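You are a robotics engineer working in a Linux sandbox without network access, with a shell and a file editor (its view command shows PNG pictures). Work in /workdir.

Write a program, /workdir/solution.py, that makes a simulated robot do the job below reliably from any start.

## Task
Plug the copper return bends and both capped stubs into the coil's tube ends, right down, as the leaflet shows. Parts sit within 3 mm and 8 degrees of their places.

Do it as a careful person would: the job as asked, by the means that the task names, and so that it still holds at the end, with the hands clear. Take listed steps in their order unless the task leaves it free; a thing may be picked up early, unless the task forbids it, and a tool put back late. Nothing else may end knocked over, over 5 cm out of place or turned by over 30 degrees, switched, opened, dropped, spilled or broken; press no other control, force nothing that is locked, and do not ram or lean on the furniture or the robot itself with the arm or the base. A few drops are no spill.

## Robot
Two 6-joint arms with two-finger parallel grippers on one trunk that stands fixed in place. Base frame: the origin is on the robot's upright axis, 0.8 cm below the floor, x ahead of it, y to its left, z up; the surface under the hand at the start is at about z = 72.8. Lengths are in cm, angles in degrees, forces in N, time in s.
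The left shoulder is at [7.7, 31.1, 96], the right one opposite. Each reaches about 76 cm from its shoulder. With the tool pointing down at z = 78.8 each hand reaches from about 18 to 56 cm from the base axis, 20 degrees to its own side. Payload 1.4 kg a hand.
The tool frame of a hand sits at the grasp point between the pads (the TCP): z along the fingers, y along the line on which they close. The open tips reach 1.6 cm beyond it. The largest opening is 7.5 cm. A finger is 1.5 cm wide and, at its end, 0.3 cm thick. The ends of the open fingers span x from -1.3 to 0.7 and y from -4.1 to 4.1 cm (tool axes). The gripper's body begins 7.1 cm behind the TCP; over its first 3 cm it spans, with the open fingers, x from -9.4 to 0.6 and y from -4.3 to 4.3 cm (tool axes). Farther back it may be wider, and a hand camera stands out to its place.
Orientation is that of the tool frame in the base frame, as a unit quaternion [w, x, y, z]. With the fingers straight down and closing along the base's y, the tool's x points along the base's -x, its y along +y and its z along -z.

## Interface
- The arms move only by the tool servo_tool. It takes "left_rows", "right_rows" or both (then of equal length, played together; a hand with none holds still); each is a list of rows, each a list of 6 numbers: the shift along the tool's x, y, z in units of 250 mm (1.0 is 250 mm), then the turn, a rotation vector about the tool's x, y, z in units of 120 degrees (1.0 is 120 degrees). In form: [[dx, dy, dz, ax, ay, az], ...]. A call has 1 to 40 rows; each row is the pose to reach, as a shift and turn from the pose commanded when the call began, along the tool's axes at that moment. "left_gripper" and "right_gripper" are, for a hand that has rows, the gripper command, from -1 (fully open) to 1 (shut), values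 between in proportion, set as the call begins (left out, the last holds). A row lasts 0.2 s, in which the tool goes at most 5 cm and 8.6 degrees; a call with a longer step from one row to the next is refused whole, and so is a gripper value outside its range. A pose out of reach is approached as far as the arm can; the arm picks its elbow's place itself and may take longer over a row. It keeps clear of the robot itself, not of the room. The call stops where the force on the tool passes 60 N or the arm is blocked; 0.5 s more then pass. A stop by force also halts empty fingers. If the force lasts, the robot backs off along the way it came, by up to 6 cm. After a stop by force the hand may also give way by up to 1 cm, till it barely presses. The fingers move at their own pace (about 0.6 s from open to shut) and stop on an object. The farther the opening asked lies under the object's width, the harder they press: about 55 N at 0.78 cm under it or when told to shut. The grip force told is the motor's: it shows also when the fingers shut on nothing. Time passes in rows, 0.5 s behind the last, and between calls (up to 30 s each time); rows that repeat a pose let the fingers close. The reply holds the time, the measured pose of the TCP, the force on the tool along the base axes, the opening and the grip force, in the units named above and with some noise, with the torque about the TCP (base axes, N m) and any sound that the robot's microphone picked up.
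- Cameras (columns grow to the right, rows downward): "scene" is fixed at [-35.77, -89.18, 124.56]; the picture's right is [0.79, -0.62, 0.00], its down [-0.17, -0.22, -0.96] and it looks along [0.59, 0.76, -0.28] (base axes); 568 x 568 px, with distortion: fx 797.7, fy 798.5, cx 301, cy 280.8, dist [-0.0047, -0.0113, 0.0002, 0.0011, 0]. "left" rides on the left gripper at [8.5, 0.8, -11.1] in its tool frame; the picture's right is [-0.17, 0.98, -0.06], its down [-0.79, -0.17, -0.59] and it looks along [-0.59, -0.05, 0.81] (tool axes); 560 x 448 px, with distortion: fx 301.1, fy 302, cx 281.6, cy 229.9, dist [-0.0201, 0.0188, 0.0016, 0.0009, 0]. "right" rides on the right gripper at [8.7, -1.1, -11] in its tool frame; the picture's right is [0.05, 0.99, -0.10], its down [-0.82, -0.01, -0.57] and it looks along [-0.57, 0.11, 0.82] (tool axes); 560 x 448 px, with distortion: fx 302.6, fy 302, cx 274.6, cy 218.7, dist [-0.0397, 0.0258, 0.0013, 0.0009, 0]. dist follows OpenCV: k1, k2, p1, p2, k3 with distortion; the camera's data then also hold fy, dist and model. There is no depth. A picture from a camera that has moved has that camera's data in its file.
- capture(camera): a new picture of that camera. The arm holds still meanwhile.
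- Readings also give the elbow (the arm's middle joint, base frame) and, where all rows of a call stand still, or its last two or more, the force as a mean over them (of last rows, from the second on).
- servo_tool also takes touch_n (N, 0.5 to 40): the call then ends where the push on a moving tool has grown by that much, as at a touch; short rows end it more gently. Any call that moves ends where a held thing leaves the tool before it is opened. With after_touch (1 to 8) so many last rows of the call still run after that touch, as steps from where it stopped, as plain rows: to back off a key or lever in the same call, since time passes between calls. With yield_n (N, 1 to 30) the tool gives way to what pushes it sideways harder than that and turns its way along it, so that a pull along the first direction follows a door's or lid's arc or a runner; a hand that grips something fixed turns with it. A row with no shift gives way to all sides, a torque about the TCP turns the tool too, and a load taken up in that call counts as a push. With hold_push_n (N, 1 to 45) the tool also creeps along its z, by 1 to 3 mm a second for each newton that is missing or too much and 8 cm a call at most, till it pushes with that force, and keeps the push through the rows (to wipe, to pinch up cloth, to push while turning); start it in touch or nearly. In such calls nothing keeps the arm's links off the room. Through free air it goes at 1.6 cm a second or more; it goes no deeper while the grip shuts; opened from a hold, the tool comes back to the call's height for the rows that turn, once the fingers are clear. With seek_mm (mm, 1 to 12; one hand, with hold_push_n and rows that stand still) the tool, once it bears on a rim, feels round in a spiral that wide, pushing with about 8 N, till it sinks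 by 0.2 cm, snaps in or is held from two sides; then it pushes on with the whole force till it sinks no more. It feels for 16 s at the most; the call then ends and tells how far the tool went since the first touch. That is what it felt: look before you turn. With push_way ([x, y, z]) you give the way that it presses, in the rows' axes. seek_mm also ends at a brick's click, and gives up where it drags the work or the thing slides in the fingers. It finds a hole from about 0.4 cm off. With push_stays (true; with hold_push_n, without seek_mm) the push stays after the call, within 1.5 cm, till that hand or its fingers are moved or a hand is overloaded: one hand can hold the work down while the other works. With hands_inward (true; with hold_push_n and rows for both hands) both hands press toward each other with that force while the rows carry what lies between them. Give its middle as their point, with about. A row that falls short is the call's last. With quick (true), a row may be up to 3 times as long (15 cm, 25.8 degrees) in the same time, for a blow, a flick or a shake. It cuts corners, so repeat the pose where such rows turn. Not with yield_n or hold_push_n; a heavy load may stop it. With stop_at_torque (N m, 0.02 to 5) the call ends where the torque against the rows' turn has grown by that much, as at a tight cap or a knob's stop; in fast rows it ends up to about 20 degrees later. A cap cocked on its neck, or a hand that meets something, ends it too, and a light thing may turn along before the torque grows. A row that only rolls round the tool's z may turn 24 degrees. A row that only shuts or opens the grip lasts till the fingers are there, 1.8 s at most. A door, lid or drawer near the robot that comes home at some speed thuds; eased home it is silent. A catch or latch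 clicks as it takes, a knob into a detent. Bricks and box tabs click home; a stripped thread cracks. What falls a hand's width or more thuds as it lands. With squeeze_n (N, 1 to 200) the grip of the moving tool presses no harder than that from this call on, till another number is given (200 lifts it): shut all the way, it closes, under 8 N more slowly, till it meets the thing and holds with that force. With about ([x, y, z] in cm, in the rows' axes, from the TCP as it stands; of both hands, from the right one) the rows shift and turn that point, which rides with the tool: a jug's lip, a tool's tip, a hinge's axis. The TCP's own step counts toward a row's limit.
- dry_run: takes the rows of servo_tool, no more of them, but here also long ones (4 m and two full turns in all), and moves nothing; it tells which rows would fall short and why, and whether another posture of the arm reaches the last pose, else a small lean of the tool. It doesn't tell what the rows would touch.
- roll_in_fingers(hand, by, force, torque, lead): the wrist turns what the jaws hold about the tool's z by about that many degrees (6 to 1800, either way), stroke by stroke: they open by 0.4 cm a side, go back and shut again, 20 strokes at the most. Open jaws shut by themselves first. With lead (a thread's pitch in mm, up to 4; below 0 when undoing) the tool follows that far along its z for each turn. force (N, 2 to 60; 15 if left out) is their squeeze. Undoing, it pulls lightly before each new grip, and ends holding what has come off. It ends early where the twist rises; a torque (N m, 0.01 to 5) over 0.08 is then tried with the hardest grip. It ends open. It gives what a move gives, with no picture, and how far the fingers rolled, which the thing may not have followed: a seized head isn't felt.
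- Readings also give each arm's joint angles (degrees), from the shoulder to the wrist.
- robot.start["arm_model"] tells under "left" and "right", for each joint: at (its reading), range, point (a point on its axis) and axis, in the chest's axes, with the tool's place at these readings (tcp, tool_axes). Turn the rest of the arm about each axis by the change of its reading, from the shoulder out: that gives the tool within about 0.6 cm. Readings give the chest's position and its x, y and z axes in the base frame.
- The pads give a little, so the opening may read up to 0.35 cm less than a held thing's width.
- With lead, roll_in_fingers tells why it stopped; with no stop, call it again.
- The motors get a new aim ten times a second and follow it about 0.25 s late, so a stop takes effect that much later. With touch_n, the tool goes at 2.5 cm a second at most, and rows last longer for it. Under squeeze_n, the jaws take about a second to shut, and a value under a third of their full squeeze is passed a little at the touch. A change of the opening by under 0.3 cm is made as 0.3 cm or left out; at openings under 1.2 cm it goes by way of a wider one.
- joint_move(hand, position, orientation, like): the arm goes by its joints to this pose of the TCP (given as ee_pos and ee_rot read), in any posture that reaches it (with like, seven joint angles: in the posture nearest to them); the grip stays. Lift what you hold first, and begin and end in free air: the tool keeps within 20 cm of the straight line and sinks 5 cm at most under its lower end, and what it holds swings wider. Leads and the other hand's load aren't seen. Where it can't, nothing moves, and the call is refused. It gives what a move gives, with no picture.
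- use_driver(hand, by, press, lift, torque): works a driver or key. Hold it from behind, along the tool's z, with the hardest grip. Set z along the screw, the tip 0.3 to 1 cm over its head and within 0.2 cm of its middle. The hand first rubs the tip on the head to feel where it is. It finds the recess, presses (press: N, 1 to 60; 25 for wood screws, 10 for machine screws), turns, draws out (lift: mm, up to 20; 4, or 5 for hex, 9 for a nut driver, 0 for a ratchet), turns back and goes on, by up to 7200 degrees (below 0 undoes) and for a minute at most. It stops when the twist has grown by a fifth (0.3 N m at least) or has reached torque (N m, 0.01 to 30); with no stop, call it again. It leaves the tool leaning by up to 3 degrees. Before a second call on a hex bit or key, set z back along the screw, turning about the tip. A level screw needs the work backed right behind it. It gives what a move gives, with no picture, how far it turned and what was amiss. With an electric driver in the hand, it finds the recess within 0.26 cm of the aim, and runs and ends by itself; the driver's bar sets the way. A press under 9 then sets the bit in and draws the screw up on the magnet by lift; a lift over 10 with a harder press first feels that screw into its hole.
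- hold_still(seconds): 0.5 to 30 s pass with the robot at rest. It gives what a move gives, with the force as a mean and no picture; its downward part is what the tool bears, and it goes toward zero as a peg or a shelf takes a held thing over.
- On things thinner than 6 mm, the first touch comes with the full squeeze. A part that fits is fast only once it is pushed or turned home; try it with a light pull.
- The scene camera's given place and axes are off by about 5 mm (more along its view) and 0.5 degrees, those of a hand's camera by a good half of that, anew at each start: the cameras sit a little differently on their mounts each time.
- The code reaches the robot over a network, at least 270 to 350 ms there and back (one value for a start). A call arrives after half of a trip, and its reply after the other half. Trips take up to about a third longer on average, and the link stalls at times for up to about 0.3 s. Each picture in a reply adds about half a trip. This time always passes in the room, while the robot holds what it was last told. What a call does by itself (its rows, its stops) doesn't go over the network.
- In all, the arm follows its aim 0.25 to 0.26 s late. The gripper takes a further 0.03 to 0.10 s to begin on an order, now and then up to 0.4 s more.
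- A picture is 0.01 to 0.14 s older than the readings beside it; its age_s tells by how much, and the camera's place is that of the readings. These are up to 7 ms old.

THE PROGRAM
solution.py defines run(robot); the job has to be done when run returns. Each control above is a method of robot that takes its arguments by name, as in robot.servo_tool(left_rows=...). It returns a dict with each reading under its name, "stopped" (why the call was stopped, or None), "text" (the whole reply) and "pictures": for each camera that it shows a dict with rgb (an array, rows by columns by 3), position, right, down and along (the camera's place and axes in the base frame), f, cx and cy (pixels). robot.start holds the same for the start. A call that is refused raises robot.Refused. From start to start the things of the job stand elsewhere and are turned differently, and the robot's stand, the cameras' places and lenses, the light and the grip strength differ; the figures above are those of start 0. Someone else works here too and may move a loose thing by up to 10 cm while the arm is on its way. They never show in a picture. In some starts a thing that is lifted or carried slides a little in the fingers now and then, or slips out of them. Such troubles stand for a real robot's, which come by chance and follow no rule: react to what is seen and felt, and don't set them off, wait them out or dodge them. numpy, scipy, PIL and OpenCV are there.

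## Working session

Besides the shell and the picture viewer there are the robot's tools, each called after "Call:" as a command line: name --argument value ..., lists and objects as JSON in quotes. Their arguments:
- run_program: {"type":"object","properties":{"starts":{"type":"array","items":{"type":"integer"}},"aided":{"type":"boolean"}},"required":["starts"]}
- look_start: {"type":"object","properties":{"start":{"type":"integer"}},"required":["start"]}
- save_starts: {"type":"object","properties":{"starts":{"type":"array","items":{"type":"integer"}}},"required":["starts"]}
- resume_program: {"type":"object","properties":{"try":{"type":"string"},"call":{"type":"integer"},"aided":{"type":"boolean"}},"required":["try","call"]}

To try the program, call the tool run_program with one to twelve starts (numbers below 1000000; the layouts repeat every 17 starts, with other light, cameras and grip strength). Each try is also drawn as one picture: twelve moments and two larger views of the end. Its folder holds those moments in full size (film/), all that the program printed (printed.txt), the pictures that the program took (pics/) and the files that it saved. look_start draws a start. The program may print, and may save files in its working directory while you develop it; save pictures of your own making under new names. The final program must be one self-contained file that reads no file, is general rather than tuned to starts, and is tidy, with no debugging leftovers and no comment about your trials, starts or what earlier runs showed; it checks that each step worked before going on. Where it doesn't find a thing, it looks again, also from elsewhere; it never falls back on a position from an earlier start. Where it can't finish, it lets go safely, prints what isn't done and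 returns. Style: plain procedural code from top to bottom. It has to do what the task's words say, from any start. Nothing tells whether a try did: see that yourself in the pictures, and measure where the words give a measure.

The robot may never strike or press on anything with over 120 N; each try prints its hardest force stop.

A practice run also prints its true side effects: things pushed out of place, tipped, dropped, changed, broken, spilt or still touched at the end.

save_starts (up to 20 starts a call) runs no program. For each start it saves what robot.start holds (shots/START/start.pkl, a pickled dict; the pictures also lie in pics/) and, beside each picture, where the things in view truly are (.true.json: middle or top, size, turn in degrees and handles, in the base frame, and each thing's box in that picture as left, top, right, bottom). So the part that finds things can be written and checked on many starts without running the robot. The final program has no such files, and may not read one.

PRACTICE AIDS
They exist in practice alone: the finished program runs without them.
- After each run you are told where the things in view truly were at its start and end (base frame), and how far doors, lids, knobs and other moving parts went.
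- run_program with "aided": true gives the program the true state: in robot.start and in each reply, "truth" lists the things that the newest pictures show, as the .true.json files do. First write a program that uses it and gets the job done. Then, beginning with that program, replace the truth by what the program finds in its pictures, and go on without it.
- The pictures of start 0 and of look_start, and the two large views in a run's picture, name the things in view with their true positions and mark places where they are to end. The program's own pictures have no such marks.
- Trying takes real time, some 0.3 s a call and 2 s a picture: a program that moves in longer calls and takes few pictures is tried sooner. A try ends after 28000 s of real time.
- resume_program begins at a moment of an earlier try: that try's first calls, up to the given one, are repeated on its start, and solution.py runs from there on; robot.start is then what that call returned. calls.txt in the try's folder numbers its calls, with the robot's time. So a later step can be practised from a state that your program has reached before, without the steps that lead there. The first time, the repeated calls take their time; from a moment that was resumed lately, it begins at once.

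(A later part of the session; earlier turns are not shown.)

```bash
cd /workdir && ls -la . src dev runs v | head -120 && cat src/a_base.py
```

```text
.:
total 48
drwxr-xr-x  9 agent agent 4096 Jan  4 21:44 .
drwxr-xr-x 22 root  root  4096 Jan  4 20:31 ..
drwxr-xr-x  2 agent agent 4096 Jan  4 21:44 dev
drwxr-xr-x  2 agent agent 4096 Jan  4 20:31 pics
drwxr-xr-x 11 agent agent 4096 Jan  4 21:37 runs
drwxr-xr-x 39 agent agent 4096 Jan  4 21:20 shots
-rw-r--r--  1 agent agent 4250 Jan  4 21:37 solution.py
drwxr-xr-x  2 agent agent 4096 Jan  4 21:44 src
drwxr-xr-x  3 agent agent 4096 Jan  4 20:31 start0
drwxr-xr-x  2 agent agent 4096 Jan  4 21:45 v

dev:
total 84
drwxr-xr-x 2 agent agent 4096 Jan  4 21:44 .
drwxr-xr-x 9 agent agent 4096 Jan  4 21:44 ..
-rw-r--r-- 1 agent agent 1565 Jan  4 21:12 base0.py
-rw-r--r-- 1 agent agent 1685 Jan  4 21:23 base1.py
-rw-r--r-- 1 agent agent  624 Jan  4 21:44 fake.py
-rw-r--r-- 1 agent agent 1783 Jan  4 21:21 kin.py
-rw-r--r-- 1 agent agent  574 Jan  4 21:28 logs.py
-rw-r--r-- 1 agent agent  728 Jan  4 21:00 mont.py
-rw-r--r-- 1 agent agent  624 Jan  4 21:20 sum.py
-rw-r--r-- 1 agent agent 1109 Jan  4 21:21 t1.py
-rw-r--r-- 1 agent agent  903 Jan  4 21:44 t10.py
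-rw-r--r-- 1 agent agent  621 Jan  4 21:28 t2.py
-rw-r--r-- 1 agent agent 1150 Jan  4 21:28 t3.py
-rw-r--r-- 1 agent agent  787 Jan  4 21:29 t4.py
-rw-r--r-- 1 agent agent 2006 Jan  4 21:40 t5.py
-rw-r--r-- 1 agent agent  576 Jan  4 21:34 t6.py
-rw-r--r-- 1 agent agent  960 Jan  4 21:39 t7.py
-rw-r--r-- 1 agent agent  738 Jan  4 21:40 t8.py
-rw-r--r-- 1 agent agent 3143 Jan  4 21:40 t9.py
-rw-r--r-- 1 agent agent 6014 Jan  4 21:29 vis.py

runs:
total 44
drwxr-xr-x 11 agent agent 4096 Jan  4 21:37 .
drwxr-xr-x  9 agent agent 4096 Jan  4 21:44 ..
drwxr-xr-x  3 agent agent 4096 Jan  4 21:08 002_start1
drwxr-xr-x  4 agent agent 4096 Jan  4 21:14 003_start1
drwxr-xr-x  4 agent agent 4096 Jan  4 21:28 005_start1
drwxr-xr-x  4 agent agent 4096 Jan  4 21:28 005_start14
drwxr-xr-x  4 agent agent 4096 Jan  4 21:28 005_start7
drwxr-xr-x  4 agent agent 4096 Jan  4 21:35 006_start1
drwxr-xr-x  4 agent agent 4096 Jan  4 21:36 007_start4
drwxr-xr-x  4 agent agent 4096 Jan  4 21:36 007_start5
drwxr-xr-x  4 agent agent 4096 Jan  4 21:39 008_start4

src:
total 40
drwxr-xr-x 2 agent agent  4096 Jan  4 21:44 .
drwxr-xr-x 9 agent agent  4096 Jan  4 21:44 ..
-rw-r--r-- 1 agent agent 11011 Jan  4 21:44 a_base.py
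-rw-r--r-- 1 agent agent 16865 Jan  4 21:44 b_vision.py

v:
total 381876
drwxr-xr-x 2 agent agent      4096 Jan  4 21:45 .
drwxr-xr-x 9 agent agent      4096 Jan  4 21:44 ..
-rw-r--r-- 1 agent agent   1279139 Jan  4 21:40 a.png
-rw-r--r-- 1 agent agent   3374155 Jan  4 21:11 b.png
-rw-r--r-- 1 agent agent  13028736 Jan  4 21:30 fits.pkl
-rw-r--r-- 1 agent agent 373340208 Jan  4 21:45 views.pkl
"""Plugs the return bends and the capped stubs into the evaporator coil.

All places are kept in the coil's frame: the origin lies amid the rims of the tube ends, x points to the back row,
y to the left and z up.  Its unit is 1/3.6 of the tube pitch, about a centimetre.  Each arm learns from its own
pictures of the coil where that frame is, how large the unit is and how far its joints are off.
"""
import cv2
import numpy as np
from numpy.linalg import inv, norm, solve
from scipy import ndimage
from scipy.spatial.transform import Rotation

# ---------------------------------------------------------------- shapes and figures

PITCH, CUP_RADIUS, CUP_HEIGHT = 3.6, 0.77, 1.51
HOLES = np.array([[row * PITCH * 3 ** 0.5 / 4, (3.5 - row / 4 - i) * PITCH, 0] for row in (-1, 1) for i in range(8)])
TUBE, LEG, APEX, SEAT = 0.52, 1.38, 3.18, 1.1
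BENCH, BOARD, RACK = -13.4, -12.5, -11.5
BOXES = np.array([[(-3.5, -15.6, BOARD), (3.5, 15.6, -CUP_HEIGHT)],          # finned block
                  [(-3.9, -16.4, BOARD), (3.9, 16.4, -4.2)],                 # its end brackets
                  [(-4.8, -16.4, BOARD), (4.8, 16.4, BOARD + 0.6)],          # its foot
                  [(-15.1, -28.3, BENCH), (5.6, 28.3, BOARD)],               # job board
                  [(-14.0, 19.3, BOARD), (4.5, 26.8, RACK)],                 # racks
                  [(-14.0, -26.8, BOARD), (4.5, -19.3, RACK)]])
COPPER, YELLOW, BLUE, PLAIN = range(4)
PROFILES = {                                                                 # from, to, radius, radius, colour
    "yellow": [(0, 1.0, TUBE, TUBE, COPPER), (1.0, 2.5, TUBE, 0.6, PLAIN), (2.5, 4.7, 0.87, 0.87, COPPER),
               (4.7, 5.5, 0.87, 0.4, PLAIN), (5.5, 7.0, 0.55, 0.55, YELLOW)],
    "blue": [(0, 1.0, TUBE, TUBE, COPPER), (1.0, 1.6, 0.62, 0.62, PLAIN), (1.6, 4.3, 0.62, 0.62, COPPER),
             (4.3, 5.6, 1.15, 1.15, PLAIN), (5.6, 7.0, 0.95, 0.95, BLUE)]}
FINGER = np.array([(0.80, 2.21, -5.40), (0.68, 0.74, -1.59), (0.65, 0.16, 1.60),       # outline, y from the pad
                   (-0.35, -0.05, 1.11), (-1.72, -0.03, -0.28), (-4.57, 0.16, -3.51)])
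JOINTS = [0, 1, 3, 4, 5, 6]
STIFFNESS = np.array([80, 80, 80, 10, 10, 10.0])                             # N m / rad
FRICTION = np.radians([0.3, 1.3, 1.0, 0.85, 0.8, 0.7])
BACKLASH = np.radians([0.3, 0.1, 0.05, 0.1, 0.17, 0.17])
DOWN = np.diag([-1.0, 1, -1])


class Setback(Exception):
    """A step did not work out."""


# ---------------------------------------------------------------- poses

def unit(v):
    return v / (norm(v, axis=-1, keepdims=True) + 1e-12)


def spin(vector):
    return cv2.Rodrigues(np.asarray(vector, float))[0]


def turn(axis, degrees):
    return spin(np.eye(3)["xyz".index(axis)] * np.radians(degrees))


def frame(rotation=np.eye(3), place=(0, 0, 0)):
    pose = np.eye(4)
    pose[:3, :3], pose[:3, 3] = rotation, place
    return pose


def squared(matrix):
    u, _, v = np.linalg.svd(matrix)
    return u @ v


def carry(pose, points):
    return np.asarray(points) @ pose[:3, :3].T + pose[:3, 3]


def gap(pose, other):
    """The shift and rotation vector that lead from other to pose."""
    return np.r_[pose[:3, 3] - other[:3, 3], Rotation.from_matrix(pose[:3, :3] @ other[:3, :3].T).as_rotvec()]


def moved(pose, by):
    """The pose after a shift and, if six numbers are given, a rotation about its own origin."""
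    return frame(spin(by[3:]) @ pose[:3, :3] if len(by) > 3 else pose[:3, :3], pose[:3, 3] + by[:3])


def spread(shift, degrees):
    return np.diag(np.r_[np.broadcast_to(shift, 3), np.broadcast_to(np.radians(degrees), 3)] ** 2)


# ---------------------------------------------------------------- the arms' kinematics

def read_pose(reply, side):
    w, x, y, z = reply[side + "_ee_rot"]
    return frame(Rotation.from_quat([x, y, z, w]).as_matrix(), reply[side + "_ee_pos"])


def camera_pose(picture):
    return frame(squared(np.c_[picture["right"], picture["down"], picture["along"]]), picture["position"])


def make_arm(robot, side):
    start = robot.start
    model = start["arm_model"][side]
    chest = frame(squared(np.array(start["chest axes"]).T), start["chest position"])
    at = np.radians(model["at"])[JOINTS]
    tool = chest @ frame(squared(np.array(model["tool_axes"]).T), model["tcp"])
    picture = start["pictures"].get(side) or robot.capture(camera=side)["pictures"][side]
    mount = inv(tool) @ camera_pose(picture)
    return dict(robot=robot, side=side, sign=1 if side == "left" else -1, at=at, tool=tool,
                range=np.radians(model["range"])[JOINTS], points=carry(chest, np.array(model["point"])[JOINTS]),
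                axes=unit(np.array(model["axis"])[JOINTS] @ chest[:3, :3].T), told_mount=mount, mount=mount,
                command=at.copy(), joints=at.copy(), play=np.zeros(6), friction=FRICTION.copy(),
                opening=start[side + "_opening"], held=None, fix=np.zeros(6), sightings=[], fingers_seen=False,
                errors=np.r_[50, 0, 85.5, 0, 0, 0, 1, np.zeros(5), 0.08, 0.05, 0.45, 1, 1, 1])


def forward(arm, joints):
    """The tool's pose in the base frame, its Jacobian and a point of each joint."""
    rotation, shift = np.eye(3), np.zeros(3)
    axes, points = np.empty((6, 3)), np.empty((6, 3))
    for i, change in enumerate(joints - arm["at"]):
        axes[i], points[i] = rotation @ arm["axes"][i], rotation @ arm["points"][i] + shift
        rotation = rotation @ spin(arm["axes"][i] * change)
        shift = points[i] - rotation @ arm["points"][i]
    pose = frame(rotation, shift) @ arm["tool"]
    lever = pose[:3, 3] - points
    swing = axes[:, [1, 2, 0]] * lever[:, [2, 0, 1]] - axes[:, [2, 0, 1]] * lever[:, [1, 2, 0]]
    return pose, np.vstack([swing.T, axes.T]), points


def link_angles(arm, joints, play, errors):
    """Where the links truly stand: the readings with their offsets, the sag under weight and the gears' play."""
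    pose, jacobian, points = forward(arm, joints)
    centres = np.array([(points[1] + points[2]) / 2, (points[2] + points[3]) / 2, carry(pose, [-4.5, 0, -13])])
    outward = np.array([jacobian[4, 1], -jacobian[3, 1], 0])
    weights = np.array([0.13, 0.09, 0.14])
    torque = np.array([weights[i:] @ ((centres[i:] - points[i + 1]) @ outward) for i in range(3)])
    slack = BACKLASH * play * np.r_[errors[15], 1, 1, 1, errors[16:18]]
    return joints + np.radians(np.r_[0, errors[7:12]] + np.r_[0, errors[12:15] * torque, 0, 0]) + slack


def to_coil(errors, pose):
    pose = inv(frame(spin(np.radians(errors[3:6])), errors[:3])) @ pose
    return frame(pose[:3, :3], pose[:3, 3] / errors[6])


def to_base(errors, pose):
    return frame(spin(np.radians(errors[3:6])), errors[:3]) @ frame(pose[:3, :3], pose[:3, 3] * errors[6])


def tool_at(arm, joints, play=0.0):
    return to_coil(arm["errors"], forward(arm, link_angles(arm, joints, play, arm["errors"]))[0])


def tool_pose(arm):
    """The tool's pose now, corrected by the last picture."""
    return moved(tool_at(arm, arm["joints"], arm["play"]), arm["fix"])


def coil_jacobian(arm, joints):
    errors = arm["errors"]
    jacobian, back = forward(arm, link_angles(arm, joints, 0.0, errors))[1], spin(-np.radians(errors[3:6]))
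    return np.vstack([back @ jacobian[:3] / errors[6], back @ jacobian[3:]])


def camera_mount(arm):
    return frame(arm["mount"][:3, :3], arm["mount"][:3, 3] / arm["errors"][6])


def inverse(arm, pose, joints=None):
    """Joint angles for a pose in the base frame, limits aside; None if there are none."""
    if joints is None:
        wrist = carry(pose, [-4.5, 0, -16.5]) - arm["points"][0]
        joints = np.r_[np.arctan2(wrist[1], wrist[0]) * arm["axes"][0, 2], np.radians([35, 75, 40, 90, 0])]
        rest, jacobian, _ = forward(arm, joints)
        joints[5] = gap(pose, rest)[3:] @ jacobian[3:, 5]
    weight = np.array([1, 1, 1, 20, 20, 20.0])
    for _ in range(14):
        now, jacobian, _ = forward(arm, joints)
        miss = gap(pose, now) * weight
        if norm(miss) < 2e-3:
            return joints
        jacobian = jacobian * weight[:, None]
        step = solve(jacobian.T @ jacobian + 0.05 * np.eye(6), jacobian.T @ miss)
        joints = joints + step * min(1, 0.6 / np.abs(step).max())
    return None


def leeway(arm, joints):
    """Degrees to the nearest joint limit or to a stretched elbow."""
    return np.degrees(min((joints - arm["range"][:, 0]).min(), (arm["range"][:, 1] - joints).min(),
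                          joints[2] - 0.3, 1.35 - abs(joints[4] - np.pi / 2)))


def reach(arm, pose, near=None, margin=5.0):
    """The readings at which the tool truly has this pose in the coil's frame; None if out of reach."""
    links = inverse(arm, to_base(arm["errors"], pose), near)
    if links is None:
        return None
    joints = 2 * links - link_angles(arm, links, 0.0, arm["errors"])
    return joints if leeway(arm, joints) > margin else None


def note_joints(arm, joints):
    change = joints - arm["joints"]
    arm["play"] = np.clip(arm["play"] - change / BACKLASH, -1, 1)
    arm["fix"] = arm["fix"] * np.exp(-(norm(change) / 0.5) ** 2)
    arm["joints"] = joints


def note_reply(arm, reply):
    joints = np.radians(reply[arm["side"] + "_joint angles"])[JOINTS]
    pose, jacobian, _ = forward(arm, joints)
    weight = np.array([100, 100, 100, 900, 900, 900.0])
    jacobian, miss = jacobian * weight[:, None], gap(read_pose(reply, arm["side"]), pose) * weight
    note_joints(arm, joints + solve(jacobian.T @ jacobian + 1200 ** 2 * np.eye(6), jacobian.T @ miss))
    arm["opening"] = reply[arm["side"] + "_opening"]


def pose_doubt(arm):
    """Covariance of the tool's pose as reckoned from the joints."""
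    jacobian = coil_jacobian(arm, arm["joints"]) * np.radians([0.14, 0.08, 0.08, 0.15, 0.2, 0.2])
    return jacobian @ jacobian.T + spread(0.06, 0.15)


def calibrate(arm):
    """Fits the coil's place and size and the joints' errors to all sightings of the coil."""
    mean = np.r_[50, 0, 85.5, 0, 0, 0, 1.02, np.zeros(5), 0.08, 0.05, 0.45, 1, 1, 1]
    width = np.r_[30, 30, 1.5, 0.3, 0.3, 30, 0.05, 1.2, 1.2, 3, 3, 3, 0.04, 0.06, 0.3, 0.3, 0.5, 0.5]

    def misses(errors):
        rows = []
        for seen in arm["sightings"]:
            pose = forward(arm, link_angles(arm, seen["joints"], seen["play"], errors))[0] @ arm["mount"]
            rows.append(seen["weight"] @ gap(seen["tool"], to_coil(errors, pose) @ inv(seen["mount"])))
        return np.array(rows)

    errors = arm["errors"]
    for round_ in range(4):
        miss = misses(errors)
        slope = np.array([(misses(errors + 1e-4 * e) - miss).ravel() / 1e-4 for e in np.eye(len(errors))]).T
        trust = np.repeat(1 / (1 + (miss ** 2).mean(1) / 6 * (round_ > 1)), 6)
        errors = errors - solve(slope.T @ (slope * trust[:, None]) + np.diag(width ** -2.0),
                                slope.T @ (trust * miss.ravel()) + (errors - mean) / width ** 2)
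    arm["errors"], arm["fix"] = errors, np.zeros(6)
    return np.sqrt((misses(errors) ** 2).mean(1))
```

```bash
cd /workdir && cat src/b_vision.py && cat dev/fake.py dev/t10.py dev/base1.py dev/mont.py
```

```text
# ---------------------------------------------------------------- models of the copper parts

def ring(centre, axis, radius, count):
    across = unit(np.cross(axis, [1, 0, 0]))
    angles = np.arange(count)[:, None] * 2 * np.pi / count
    outward = np.cos(angles) * across + np.sin(angles) * np.cross(axis, across)
    return centre + radius * outward, outward


def make_shape(pieces):
    """A shape from round pieces: (one end, other end, their radii, colour, which of the ends show a rim)."""
    hulls, sides, rims, balls = [], [], [], []
    for a, b, radius_a, radius_b, colour, ends in pieces:
        a, b = np.array(a, float), np.array(b, float)
        axis, count = unit(b - a), max(1, round(norm(b - a) / 0.3))
        hulls.append(np.vstack([ring(a, axis, radius_a, 12)[0], ring(b, axis, radius_b, 12)[0]]))
        for t in (np.arange(count) + 0.5) / count:
            balls.append(np.r_[a + t * (b - a), radius_a + t * (radius_b - radius_a), colour])
            if colour != PLAIN:
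                sides.append(np.r_[balls[-1][:4], axis, colour])
        for end in ends:
            points, outward = ring((a, b)[end], axis, (radius_a, radius_b)[end], 16)
            rims.append(np.c_[points, outward, np.cross(axis, outward), np.full(16, colour)])
    return dict(hulls=np.array(hulls), sides=np.array(sides), rims=np.vstack(rims), balls=np.array(balls))


def bend_shape():
    arc = [(0, PITCH / 2 * np.cos(a), LEG + PITCH / 2 * np.sin(a)) for a in np.linspace(0, np.pi, 21)]
    pieces = [(a, b, TUBE, TUBE, COPPER, ()) for a, b in zip(arc, arc[1:])]
    for y in (-PITCH / 2, PITCH / 2):
        pieces += [((0, y, 0), (0, y, 0.9), TUBE, TUBE, COPPER, (0,)), ((0, y, 0.9), (0, y, LEG), 0.6, 0.6, PLAIN, ())]
    return make_shape(pieces)


def stub_shape(kind):
    return make_shape([((0, 0, a), (0, 0, b), ra, rb, colour, (0,) if a == 0 else (1,) * (colour in (YELLOW, BLUE)))
                       for a, b, ra, rb, colour in PROFILES[kind]])


SHAPES = dict(bend=bend_shape(), yellow=stub_shape("yellow"), blue=stub_shape("blue"),
              cups=make_shape([(h - [0, 0, CUP_HEIGHT], h, CUP_RADIUS, CUP_RADIUS, COPPER, (0, 1)) for h in HOLES]))
CUPS = dict(kind="cups", pose=np.eye(4))


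def outline(shape, eye):
    """Points that may lie on the silhouette, each with its outward and its running direction and its colour."""
    sides = shape["sides"]
    centre, radius, axis = sides[:, :3], sides[:, 3:4], sides[:, 4:7]
    sight = eye - centre
    across = sight - axis * (sight * axis).sum(1, keepdims=True)
    lean = np.minimum(1, radius / norm(across, axis=1, keepdims=True))
    found = [shape["rims"]]
    for sign in (-1, 1):
        outward = lean * unit(across) + sign * np.sqrt(1 - lean ** 2) * np.cross(axis, unit(across))
        found.append(np.c_[centre + radius * outward, outward, axis, sides[:, 7]][lean[:, 0] < 0.7])
    return np.vstack(found)


# ---------------------------------------------------------------- pictures

def project(view, camera, points):
    local = (points - camera[:3, 3]) @ camera[:3, :3]
    depth = np.maximum(local[..., 2], 0.5)
    x, y = local[..., 0] / depth, local[..., 1] / depth
    fx, fy, cx, cy, k1, k2, p1, p2 = view["lens"]
    r2 = np.minimum(x * x + y * y, 2.5)
    gain, xy = 1 + k1 * r2 + k2 * r2 * r2, np.clip(x * y, -1.3, 1.3)
    return np.stack([fx * (x * gain + 2 * p1 * xy + p2 * (r2 + 2 * np.minimum(x * x, r2))) + cx,
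                     fy * (y * gain + 2 * p2 * xy + p1 * (r2 + 2 * np.minimum(y * y, r2))) + cy], -1)


def sample(image, pixels):
    """The image's values at any array of pixel places; 0 outside of it."""
    flat = np.asarray(pixels, np.float32).reshape(-1, 2)
    grid = np.vstack([flat, np.zeros((-len(flat) % 512 + 512, 2), np.float32)]).reshape(-1, 512, 2)
    values = cv2.remap(image, np.clip(grid, -9, 9999), None, cv2.INTER_LINEAR)
    return values.reshape((-1,) + image.shape[2:])[:len(flat)].reshape(pixels.shape[:-1] + image.shape[2:])


def paint(mask, hulls):
    for pixels in hulls:
        cv2.fillConvexPoly(mask, cv2.convexHull(np.int32(np.clip(pixels, -3000, 3000) * 8)), 1, shift=3)
    return mask


def finger(opening, sign):
    return (FINGER + [0, opening / 2, 0]) * [1, sign, 1]


def hand_mask(arm, view):
    half = view["opening"] / 2 + 2.6
    solids = [np.array([(x, y, z) for x in (0.8, -9.4) for y in (-half, half) for z in (-5.4, -13)])]
    for sign in (-1, 1):
        points = finger(view["opening"], sign)
        solids += [points[1:5], np.vstack([points[[0, 1, 4, 5]], [(-9.4, sign * view["opening"] / 2, -6.3)]])]
    return paint(np.zeros(view["rgb"].shape[:2], np.float32), [project(view, arm["mount"], s) for s in solids])


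def develop(arm, view):
    """Balances the colours on the grey fingers and works out how coppery, yellow and blue each pixel is."""
    hand = hand_mask(arm, view)
    view["hand"] = cv2.dilate(hand, np.ones((3, 3) if arm["fingers_seen"] else (21, 21), np.uint8))
    image = view["rgb"].astype(np.float32)
    grey = cv2.blur(image, (5, 5))[cv2.erode(hand, np.ones((21, 21), np.uint8)) > 0] + 1
    image /= np.float32(np.median(grey / grey[:, 1:2], 0))
    view["light"] = cv2.GaussianBlur(128 * (image / 128) ** 2.2, (0, 0), 0.6)
    red, green, blue = np.moveaxis(np.log(cv2.GaussianBlur(image, (0, 0), 0.8) + 8), -1, 0)
    warm = np.clip((green - blue + 0.04) / 0.1, 0, 1)
    view["tones"] = np.dstack([np.clip(red - green, 0.05, 0.65) * warm / 0.5,
                               np.clip(green - blue - 1.5 * np.abs(red - green - 0.1) - 0.25, 0, 0.6) / 0.5,
                               np.clip(blue - green - 0.15, 0, 0.5) / 0.4])


def snap(arm):
    """Takes a picture with the arm's camera."""
    picture = arm["robot"].capture(camera=arm["side"])["pictures"][arm["side"]]
    joints = inverse(arm, camera_pose(picture) @ inv(arm["told_mount"]), arm["joints"])
    if joints is not None:
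        note_joints(arm, joints)
    lens = np.r_[picture["f"], picture.get("fy", picture["f"]), picture["cx"], picture["cy"],
                 picture.get("dist", np.zeros(4))[:4]]
    view = dict(rgb=np.asarray(picture["rgb"]), lens=lens, opening=arm["opening"], joints=arm["joints"],
                play=arm["play"], camera=tool_pose(arm) @ camera_mount(arm))
    develop(arm, view)
    return view


def hidden(eye, points):
    """Which points the coil, the board or a rack hides from the eye."""
    ray = points - eye
    ray = np.where(np.abs(ray) < 1e-6, 1e-6, ray)
    result = np.zeros(points.shape[:-1], bool)
    for low, high in BOXES:
        a, b = (low - eye) / ray, (high - [0, 0, 0.15] - eye) / ray
        enter, leave = np.minimum(a, b).max(-1), np.maximum(a, b).min(-1)
        result |= (enter < leave) & (enter < 1) & (leave > 0)
    return result


def cover(view, things):
    mask = np.zeros_like(view["hand"])
    for thing in things:
        camera = inv(thing["pose"]) @ view["camera"]
        hulls = SHAPES[thing["kind"]]["hulls"]
        paint(mask, project(view, camera, hulls[((hulls - camera[:3, 3]) @ camera[:3, 2]).min(1) > 2]))
    return mask


def summit(values, index):
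    """Climbs each row of values from index to its peak: the peak's place and its height (0 at the row's end)."""
    rows, last = np.arange(len(index)), values.shape[1] - 2
    for _ in range(2):
        index = np.clip(index, 1, last)
        index = index - 1 + np.argmax([values[rows, index + d] for d in (-1, 0, 1)], 0)
    inside = (index >= 1) & (index <= last)
    index = np.clip(index, 1, last)
    a, b, c = (values[rows, index + d] for d in (-1, 0, 1))
    return index + np.clip(0.5 * (a - c) / (a - 2 * b + c - 1e-6), -1, 1), b * inside


def silhouette(view, kind, camera, others):
    """The visible silhouette: points of the shape, their pixels, outward directions in the picture and colours."""
    edge = outline(SHAPES[kind], camera[:3, 3])
    edge = edge[~hidden(view["camera"][:3, 3], carry(view["camera"] @ inv(camera), edge[:, :3])) | (kind == "cups")]
    points = edge[:, :3]
    pixels = project(view, camera, points)
    normal = unit(project(view, camera, points + 0.01 * edge[:, 6:9]) - pixels)[:, ::-1] * [1, -1]
    normal *= np.sign(((project(view, camera, points + 0.01 * edge[:, 3:6]) - pixels) * normal).sum(1))[:, None]
    free = 1 - np.maximum(view["hand"], others)
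    outside = free * (1 - cover(dict(view, camera=camera), [dict(kind=kind, pose=np.eye(4))]))
    good = (sample(outside, pixels + 1.8 * normal) > 0.6) & (sample(outside, pixels + 3.5 * normal) > 0.9)
    good &= sample(1 - view["hand"], pixels - 2.5 * normal) > 0.9
    good &= (points - camera[:3, 3]) @ camera[:3, 2] > 4
    return points[good], pixels[good], normal[good], edge[good, 9].astype(int)


def find_edges(view, pixels, normal, colour, width):
    """How far along each normal the part's colour ends, and how clearly."""
    steps = np.arange(-width - 3, width + 3.01, 0.5)
    line, aside = pixels[:, None] + steps[:, None] * normal[:, None], (normal[:, ::-1] * [1, -1])[:, None]
    light = sum(sample(view["light"], line + k * aside) for k in (-1, 0, 1)) / 3
    tone = ndimage.uniform_filter1d(sample(view["tones"], line)[np.arange(len(line)), :, colour], 5, axis=1)
    contrast = np.clip((tone[:, 2:-10] - tone[:, 10:-2] - 0.04) / 0.35, 0, 1)
    change = light[:, 7:-5] - light[:, 5:-7]
    tint = (change * np.array([(-1, 0.5, 0.5), (-0.5, -0.5, 1), (0.7, 0.3, -1)])[colour][:, None]).sum(-1)
    strength = np.sqrt(0.3 * change.mean(-1) ** 2 + np.maximum(tint, 0) ** 2)
    place, height = summit(strength, (np.sqrt(strength) * contrast).argmax(1))
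    return place / 2 - width, contrast[np.arange(len(line)), np.int32(place + 0.5)] * np.clip(height / 3, 0, 1)


def fit(views, kind, cameras, doubt, others, widths):
    """Lays a shape's silhouette on its edges.

    cameras(x) gives each view's camera in the shape's frame for six unknowns x, whose covariance is doubt.
    Gives x, what the pictures tell of it, the share of the silhouette that was met and its length in points.
    """
    x, told, share, count = np.zeros(6), np.zeros((6, 6)), 0.0, 0
    for width in widths:
        slopes, misses, weights = [], [], []
        nudged = [cameras(x + 1e-4 * e) for e in np.eye(6)]
        for i, (view, camera) in enumerate(zip(views, cameras(x))):
            points, pixels, normal, colour = silhouette(view, kind, camera, others[i])
            if len(points) > 3:
                miss, weight = find_edges(view, pixels, normal, colour, width)
                slopes.append(np.array([((project(view, c[i], points) - pixels) * normal).sum(1) for c in nudged]).T)
                misses.append(miss)
                weights.append(weight)
        if not slopes:
            return np.zeros(6), np.zeros((6, 6)), 0.0, 0
        slope, miss, weight = np.vstack(slopes) / 1e-4, np.concatenate(misses), np.concatenate(weights)
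        step, noise = np.zeros(6), 0.3 * width
        for scale in (2, 1.4, 1):
            trust = weight / (1 + ((miss - slope @ step) / (noise * scale)) ** 2) / noise ** 2
            told = slope.T @ (slope * trust[:, None])
            step = solve(told + inv(doubt), slope.T @ (trust * miss) - solve(doubt, x))
        x, count = x + step, len(miss)
        share = np.mean((weight > 0.15) & (np.abs(miss - slope @ step) < 1.0))
    return x, told, share, count


def sight_coil(arm, view, things=(), guess=None):
    """Corrects the tool's pose by the tube ends in view.  A guess stands in for an arm not yet calibrated."""
    mount, reckoned, doubt = camera_mount(arm), tool_at(arm, view["joints"], view["play"]), pose_doubt(arm)
    start = moved(reckoned, arm["fix"]) if guess is None else guess @ inv(mount)
    view["camera"] = start @ mount
    x, told, share, count = fit([view], "cups", lambda x: [moved(start, x) @ mount],
                                3 * doubt if guess is None else spread(2, 5), [cover(view, things)], (8, 5, 3, 2, 2))
    if share < 0.55 or count < 40:
        return None
    tool = moved(start, x)
    view["camera"], arm["fix"] = tool @ mount, gap(tool, reckoned)
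    weight = np.linalg.cholesky(inv(inv(told + inv(spread(2, 5))) * 3 + doubt)).T
    return dict(joints=view["joints"], play=view["play"], tool=tool, mount=mount, weight=weight, share=share,
                count=count)


def ring_tone(view, camera, hole):
    """How yellow and how blue the plate is round a tube end."""
    points = ring(HOLES[hole] - [0, 0, CUP_HEIGHT], np.array([0, 0, 1.0]), 1.05, 24)[0]
    return np.percentile(sample(view["tones"], project(view, camera, points)), 75, axis=0)[1:]


def search_coil(view):
    """Looks all over the picture for the pattern of tube ends; gives the camera's rough pose against it."""
    copper = np.clip(view["tones"][..., COPPER] * 2 - 0.5, 0, 1) * (1 - view["hand"])
    cell, best = 0.25, (0, None, None, None)
    x, y = np.meshgrid(np.arange(-25, 25, cell), np.arange(-48, 48, cell), indexing="ij")
    for yaw in range(-24, 25, 3):
        plane = np.stack([x, y, np.full_like(x, -CUP_HEIGHT / 2)], -1) @ turn("z", yaw).T
        top = sample(copper, project(view, view["camera"], plane))
        spots = np.minimum(cv2.GaussianBlur(top, (0, 0), 1.8) - cv2.GaussianBlur(top, (0, 0), 6), 0.4)
        for size in np.arange(0.8, 1.25, 0.025):
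            score = sum(spots[10 + i:i - 10, 70 + j:j - 70] for i, j in np.int32(np.round(HOLES[:, :2] * size / cell)))
            i, j = np.unravel_index(score.argmax(), score.shape)
            if score[i, j] > best[0]:
                best = (score[i, j], plane[i + 10, j + 70], yaw, size)
    score, place, yaw, size = best
    blobs = cv2.morphologyEx(np.uint8(copper > 0.5), cv2.MORPH_CLOSE, np.ones((3, 3), np.uint8))
    centres = np.array([(c.min(0) + c.max(0))[0] / 2 for c in
                        cv2.findContours(blobs, cv2.RETR_EXTERNAL, cv2.CHAIN_APPROX_NONE)[0] if len(c) > 18])
    if score < 3.5 or len(centres) < 6:
        return None
    eye = view["camera"][:3, 3]
    start = inv(frame(turn("z", yaw), eye + (place - eye) / size + [0, 0, CUP_HEIGHT / 2])) @ view["camera"]
    x, middles, firm = np.zeros(6), HOLES - [0, 0, CUP_HEIGHT / 2], inv(spread(1.5, 2))
    for width in (7, 6, 5, 4, 3, 2, 2, 2):
        pixels, *nudged = [project(view, moved(np.eye(4), x + 1e-4 * e) @ start, middles)
                           for e in np.vstack([np.zeros(6), np.eye(6)])]
        miss = centres[norm(centres - pixels[:, None], axis=2).argmin(1)] - pixels
        trust = np.repeat((1 + (norm(miss, axis=1) / width) ** 2) ** -2.0, 2)
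        slope = np.array([(p - pixels).ravel() / 1e-4 for p in nudged]).T
        x = x + solve(slope.T @ (slope * trust[:, None]) + firm, slope.T @ (trust * miss.ravel()) - firm @ x)
    return moved(np.eye(4), x) @ start


def sight_fingers(arm, views):
    """Finds how the camera truly sits on the hand from the fingers, which alone stay sharp in a mean of views."""
    view, told = views[0], arm["told_mount"]
    mean = np.float32(np.mean([v["rgb"] for v in views], 0))
    light = cv2.GaussianBlur(128 * (mean / 128) ** 2.2, (0, 0), 0.6)
    soft = cv2.GaussianBlur(np.log(mean + 10), (0, 0), 1.2)
    edge = []
    for sign in (-1, 1):
        corners = finger(view["opening"], sign)
        for a, b, count in zip(corners, corners[1:], (12, 10, 2, 6, 8)):
            edge += [np.r_[a + t * (b - a), sign * (b - a)] for t in (np.arange(count) + 0.5) / count]
    points, along = np.array(edge)[:, :3], np.array(edge)[:, 3:]
    normal = unit(project(view, told, points + 0.01 * along) - project(view, told, points))[:, ::-1] * [-1, 1]
    shifts = np.mgrid[-0.9:0.91:0.09, -0.9:0.91:0.09, -1.6:1.21:0.2].reshape(3, -1).T
    pixels = project(view, told, points - (shifts @ told[:3, :3].T)[:, None])
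    contrast = norm(sample(soft, pixels + 1.5 * normal) - sample(soft, pixels - 1.5 * normal), axis=2)
    x, firm = np.r_[shifts[np.minimum(contrast, 0.6).mean(1).argmax()], 0, 0, 0], inv(spread((0.3, 0.3, 0.5), 0.2))
    for width in (4, 3, 2, 2):
        pixels, *nudged = [project(view, told @ moved(np.eye(4), x + 1e-4 * e), points)
                           for e in np.vstack([np.zeros(6), np.eye(6)])]
        line = sample(light, pixels[:, None] + np.arange(-width - 1, width + 1.01, 0.5)[:, None] * normal[:, None])
        strength = norm(line[:, 2:] - line[:, :-2], axis=2)
        place, height = summit(strength, (strength / (line[:, 1:-1].mean(-1) + 10)).argmax(1))
        miss = place / 2 - width - 0.5
        trust = np.clip(height / 8, 0, 1) / (1 + (miss / (0.25 * width)) ** 2) / 0.7 ** 2
        slope = np.array([((p - pixels) * normal).sum(1) / 1e-4 for p in nudged]).T
        x = x + solve(slope.T @ (slope * trust[:, None]) + firm, slope.T @ (trust * miss) - firm @ x)
    if np.median(np.abs(miss)) < 0.7:
        arm["mount"], arm["fingers_seen"] = told @ moved(np.eye(4), x), True

import pickle,sys,glob,os
import numpy as np,cv2
from mont import mont
np.set_printoptions(precision=2,suppress=True,linewidth=200)
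for _f in sorted(glob.glob('src/*.py')): exec(compile(open(_f).read(),_f,'exec'))
class Fake:
    Refused=Exception
    def __init__(s,L): s.start=L[0][2];s.L=L;s.i=0
    def capture(s,camera): return s.L[s.i][2]
def truth_parts(start):
    T={}
    for s in (start%17,start%17+17,start):
      for f in glob.glob(f'shots/{s}/pics/*.true.json'):
        for t in json.load(open(f))['things']: T[(t['name'],)+tuple(np.round(np.array(t['centre'])/3))]=t
    return list(T.values())
import json
from fake import *
import time
out={}
for s in(1,7,14):
  L=pickle.load(open(f'runs/005_start{s}/log.pkl','rb'));rb=Fake(L)
  for h in('left','right'):
    arm=make_arm(rb,h);V=[];n=0;o=''
    for i,(nm,k,r,q,t) in enumerate(L):
        rb.i=i
        if nm=='servo_tool': note_reply(arm,r)
        if nm=='capture' and k['camera']==h:
            v=snap(arm);n+=1;V.append(v)
            if n<=18:
                if n%3: continue
                g=search_coil(v);sg=g is not None and sight_coil(arm,v,guess=g)
                if sg: arm['sightings'].append(sg);e=calibrate(arm)
                if n==18: sight_fingers(arm,V[::3]);e=calibrate(arm);print(s,h,arm['errors'],e,arm['fingers_seen'])
            else:
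                arm['fix']*=0;sg=sight_coil(arm,v);o+=' %.2f/%.2f'%(norm(arm['fix'][:3]),sg['share']) if sg else ' -'
    print(o);out[s,h]=V[-8:]
pickle.dump(out,open('v/views.pkl','wb'))
import pickle,time
np.set_printoptions(precision=2,suppress=True,linewidth=200)
LOG=[];S={}
def call(name,**k):
    t=time.time(); r=getattr(S['robot'],name)(**k); LOG.append((name,k,r,dict(S['q']),time.time()-t))
    if 'left_ee_pos' in r: S['r']=r
    return r
def init(robot):
    S['robot']=robot; S['r']=robot.start; S['m']={h:model(robot.start,h) for h in('left','right')}; S['q']={h:S['m'][h]['at'].copy() for h in S['m']}
    LOG.append(('start',{},robot.start,dict(S['q']),0))
def show(h,tag=''):
    r=S['r'];extra=[l for l in r['text'].split('\n') if not l.startswith(('left_','right_','time','chest','left joints','right joints'))]
    print(len(LOG)-1,tag,h[0],r[h+'_ee_pos'],'dq',np.degrees(S['q'][h]-qread(r,h)),'F',r[h+'_force'],'op',r[h+'_opening'],r[h+'_finger_force'],r['stopped'] or '',extra or '')
def play(h,qs,**k):
    m=S['m'][h];T0=inv(fk(m,S['q'][h])[0]);rows=[]
    for q in qs:
        D=T0@fk(m,q)[0];rows.append([float(x) for x in np.r_[D[:3,3]/25,np.degrees(lg(D[:3,:3]))/120]])
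    S['q'][h]=qs[-1].copy()
    if 'grip' in k: k[h+'_gripper']=1-k.pop('grip')/3.75
    r=call('servo_tool',**{h+'_rows':rows},**k); show(h); return r
def go(h,p,R,step=4.,hold=0,**k):
    m=S['m'][h];q=S['q'][h];T0=fk(m,q)[0];e=err(TT(R,p),T0)
    n=int(max(1,np.ceil(np.linalg.norm(e[:3])/step),np.ceil(np.degrees(np.linalg.norm(e[3:]))/8)))
    qs=[]
    for i in range(n):
        a=(i+1)/n;q,ok=ik(m,TT(rv(e[3:]*a)@T0[:3,:3],T0[:3,3]+a*e[:3]),q,0.05)
        if not ok or q[2]<0.3: print('unreachable',p); return None
        qs.append(q)
    return play(h,qs+[q]*hold,**k)
def cap(c): return call('capture',camera=c)
def dump(): pickle.dump(LOG,open('log.pkl','wb'))
import sys,cv2,numpy as np
def mont(files,out,cols=3,scale=1.0):
    ims=[cv2.imread(f) if isinstance(f,str) else f for f in files]
    h=max(i.shape[0] for i in ims); w=max(i.shape[1] for i in ims)
    rows=(len(ims)+cols-1)//cols
    M=np.zeros((rows*h,cols*w,3),np.uint8)
    for k,i in enumerate(ims):
        M[k//cols*h:k//cols*h+i.shape[0],k%cols*w:k%cols*w+i.shape[1]]=i
        if isinstance(files[k],str): cv2.putText(M,files[k][-28:],(k%cols*w+3,k//cols*h+12),0,0.4,(0,255,255),1)
    if scale!=1: M=cv2.resize(M,None,fx=scale,fy=scale,interpolation=cv2.INTER_AREA if scale<1 else cv2.INTER_CUBIC)
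    cv2.imwrite(out,M)
if __name__=='__main__':
    mont(sys.argv[4:],sys.argv[1],int(sys.argv[2]),float(sys.argv[3]))
```

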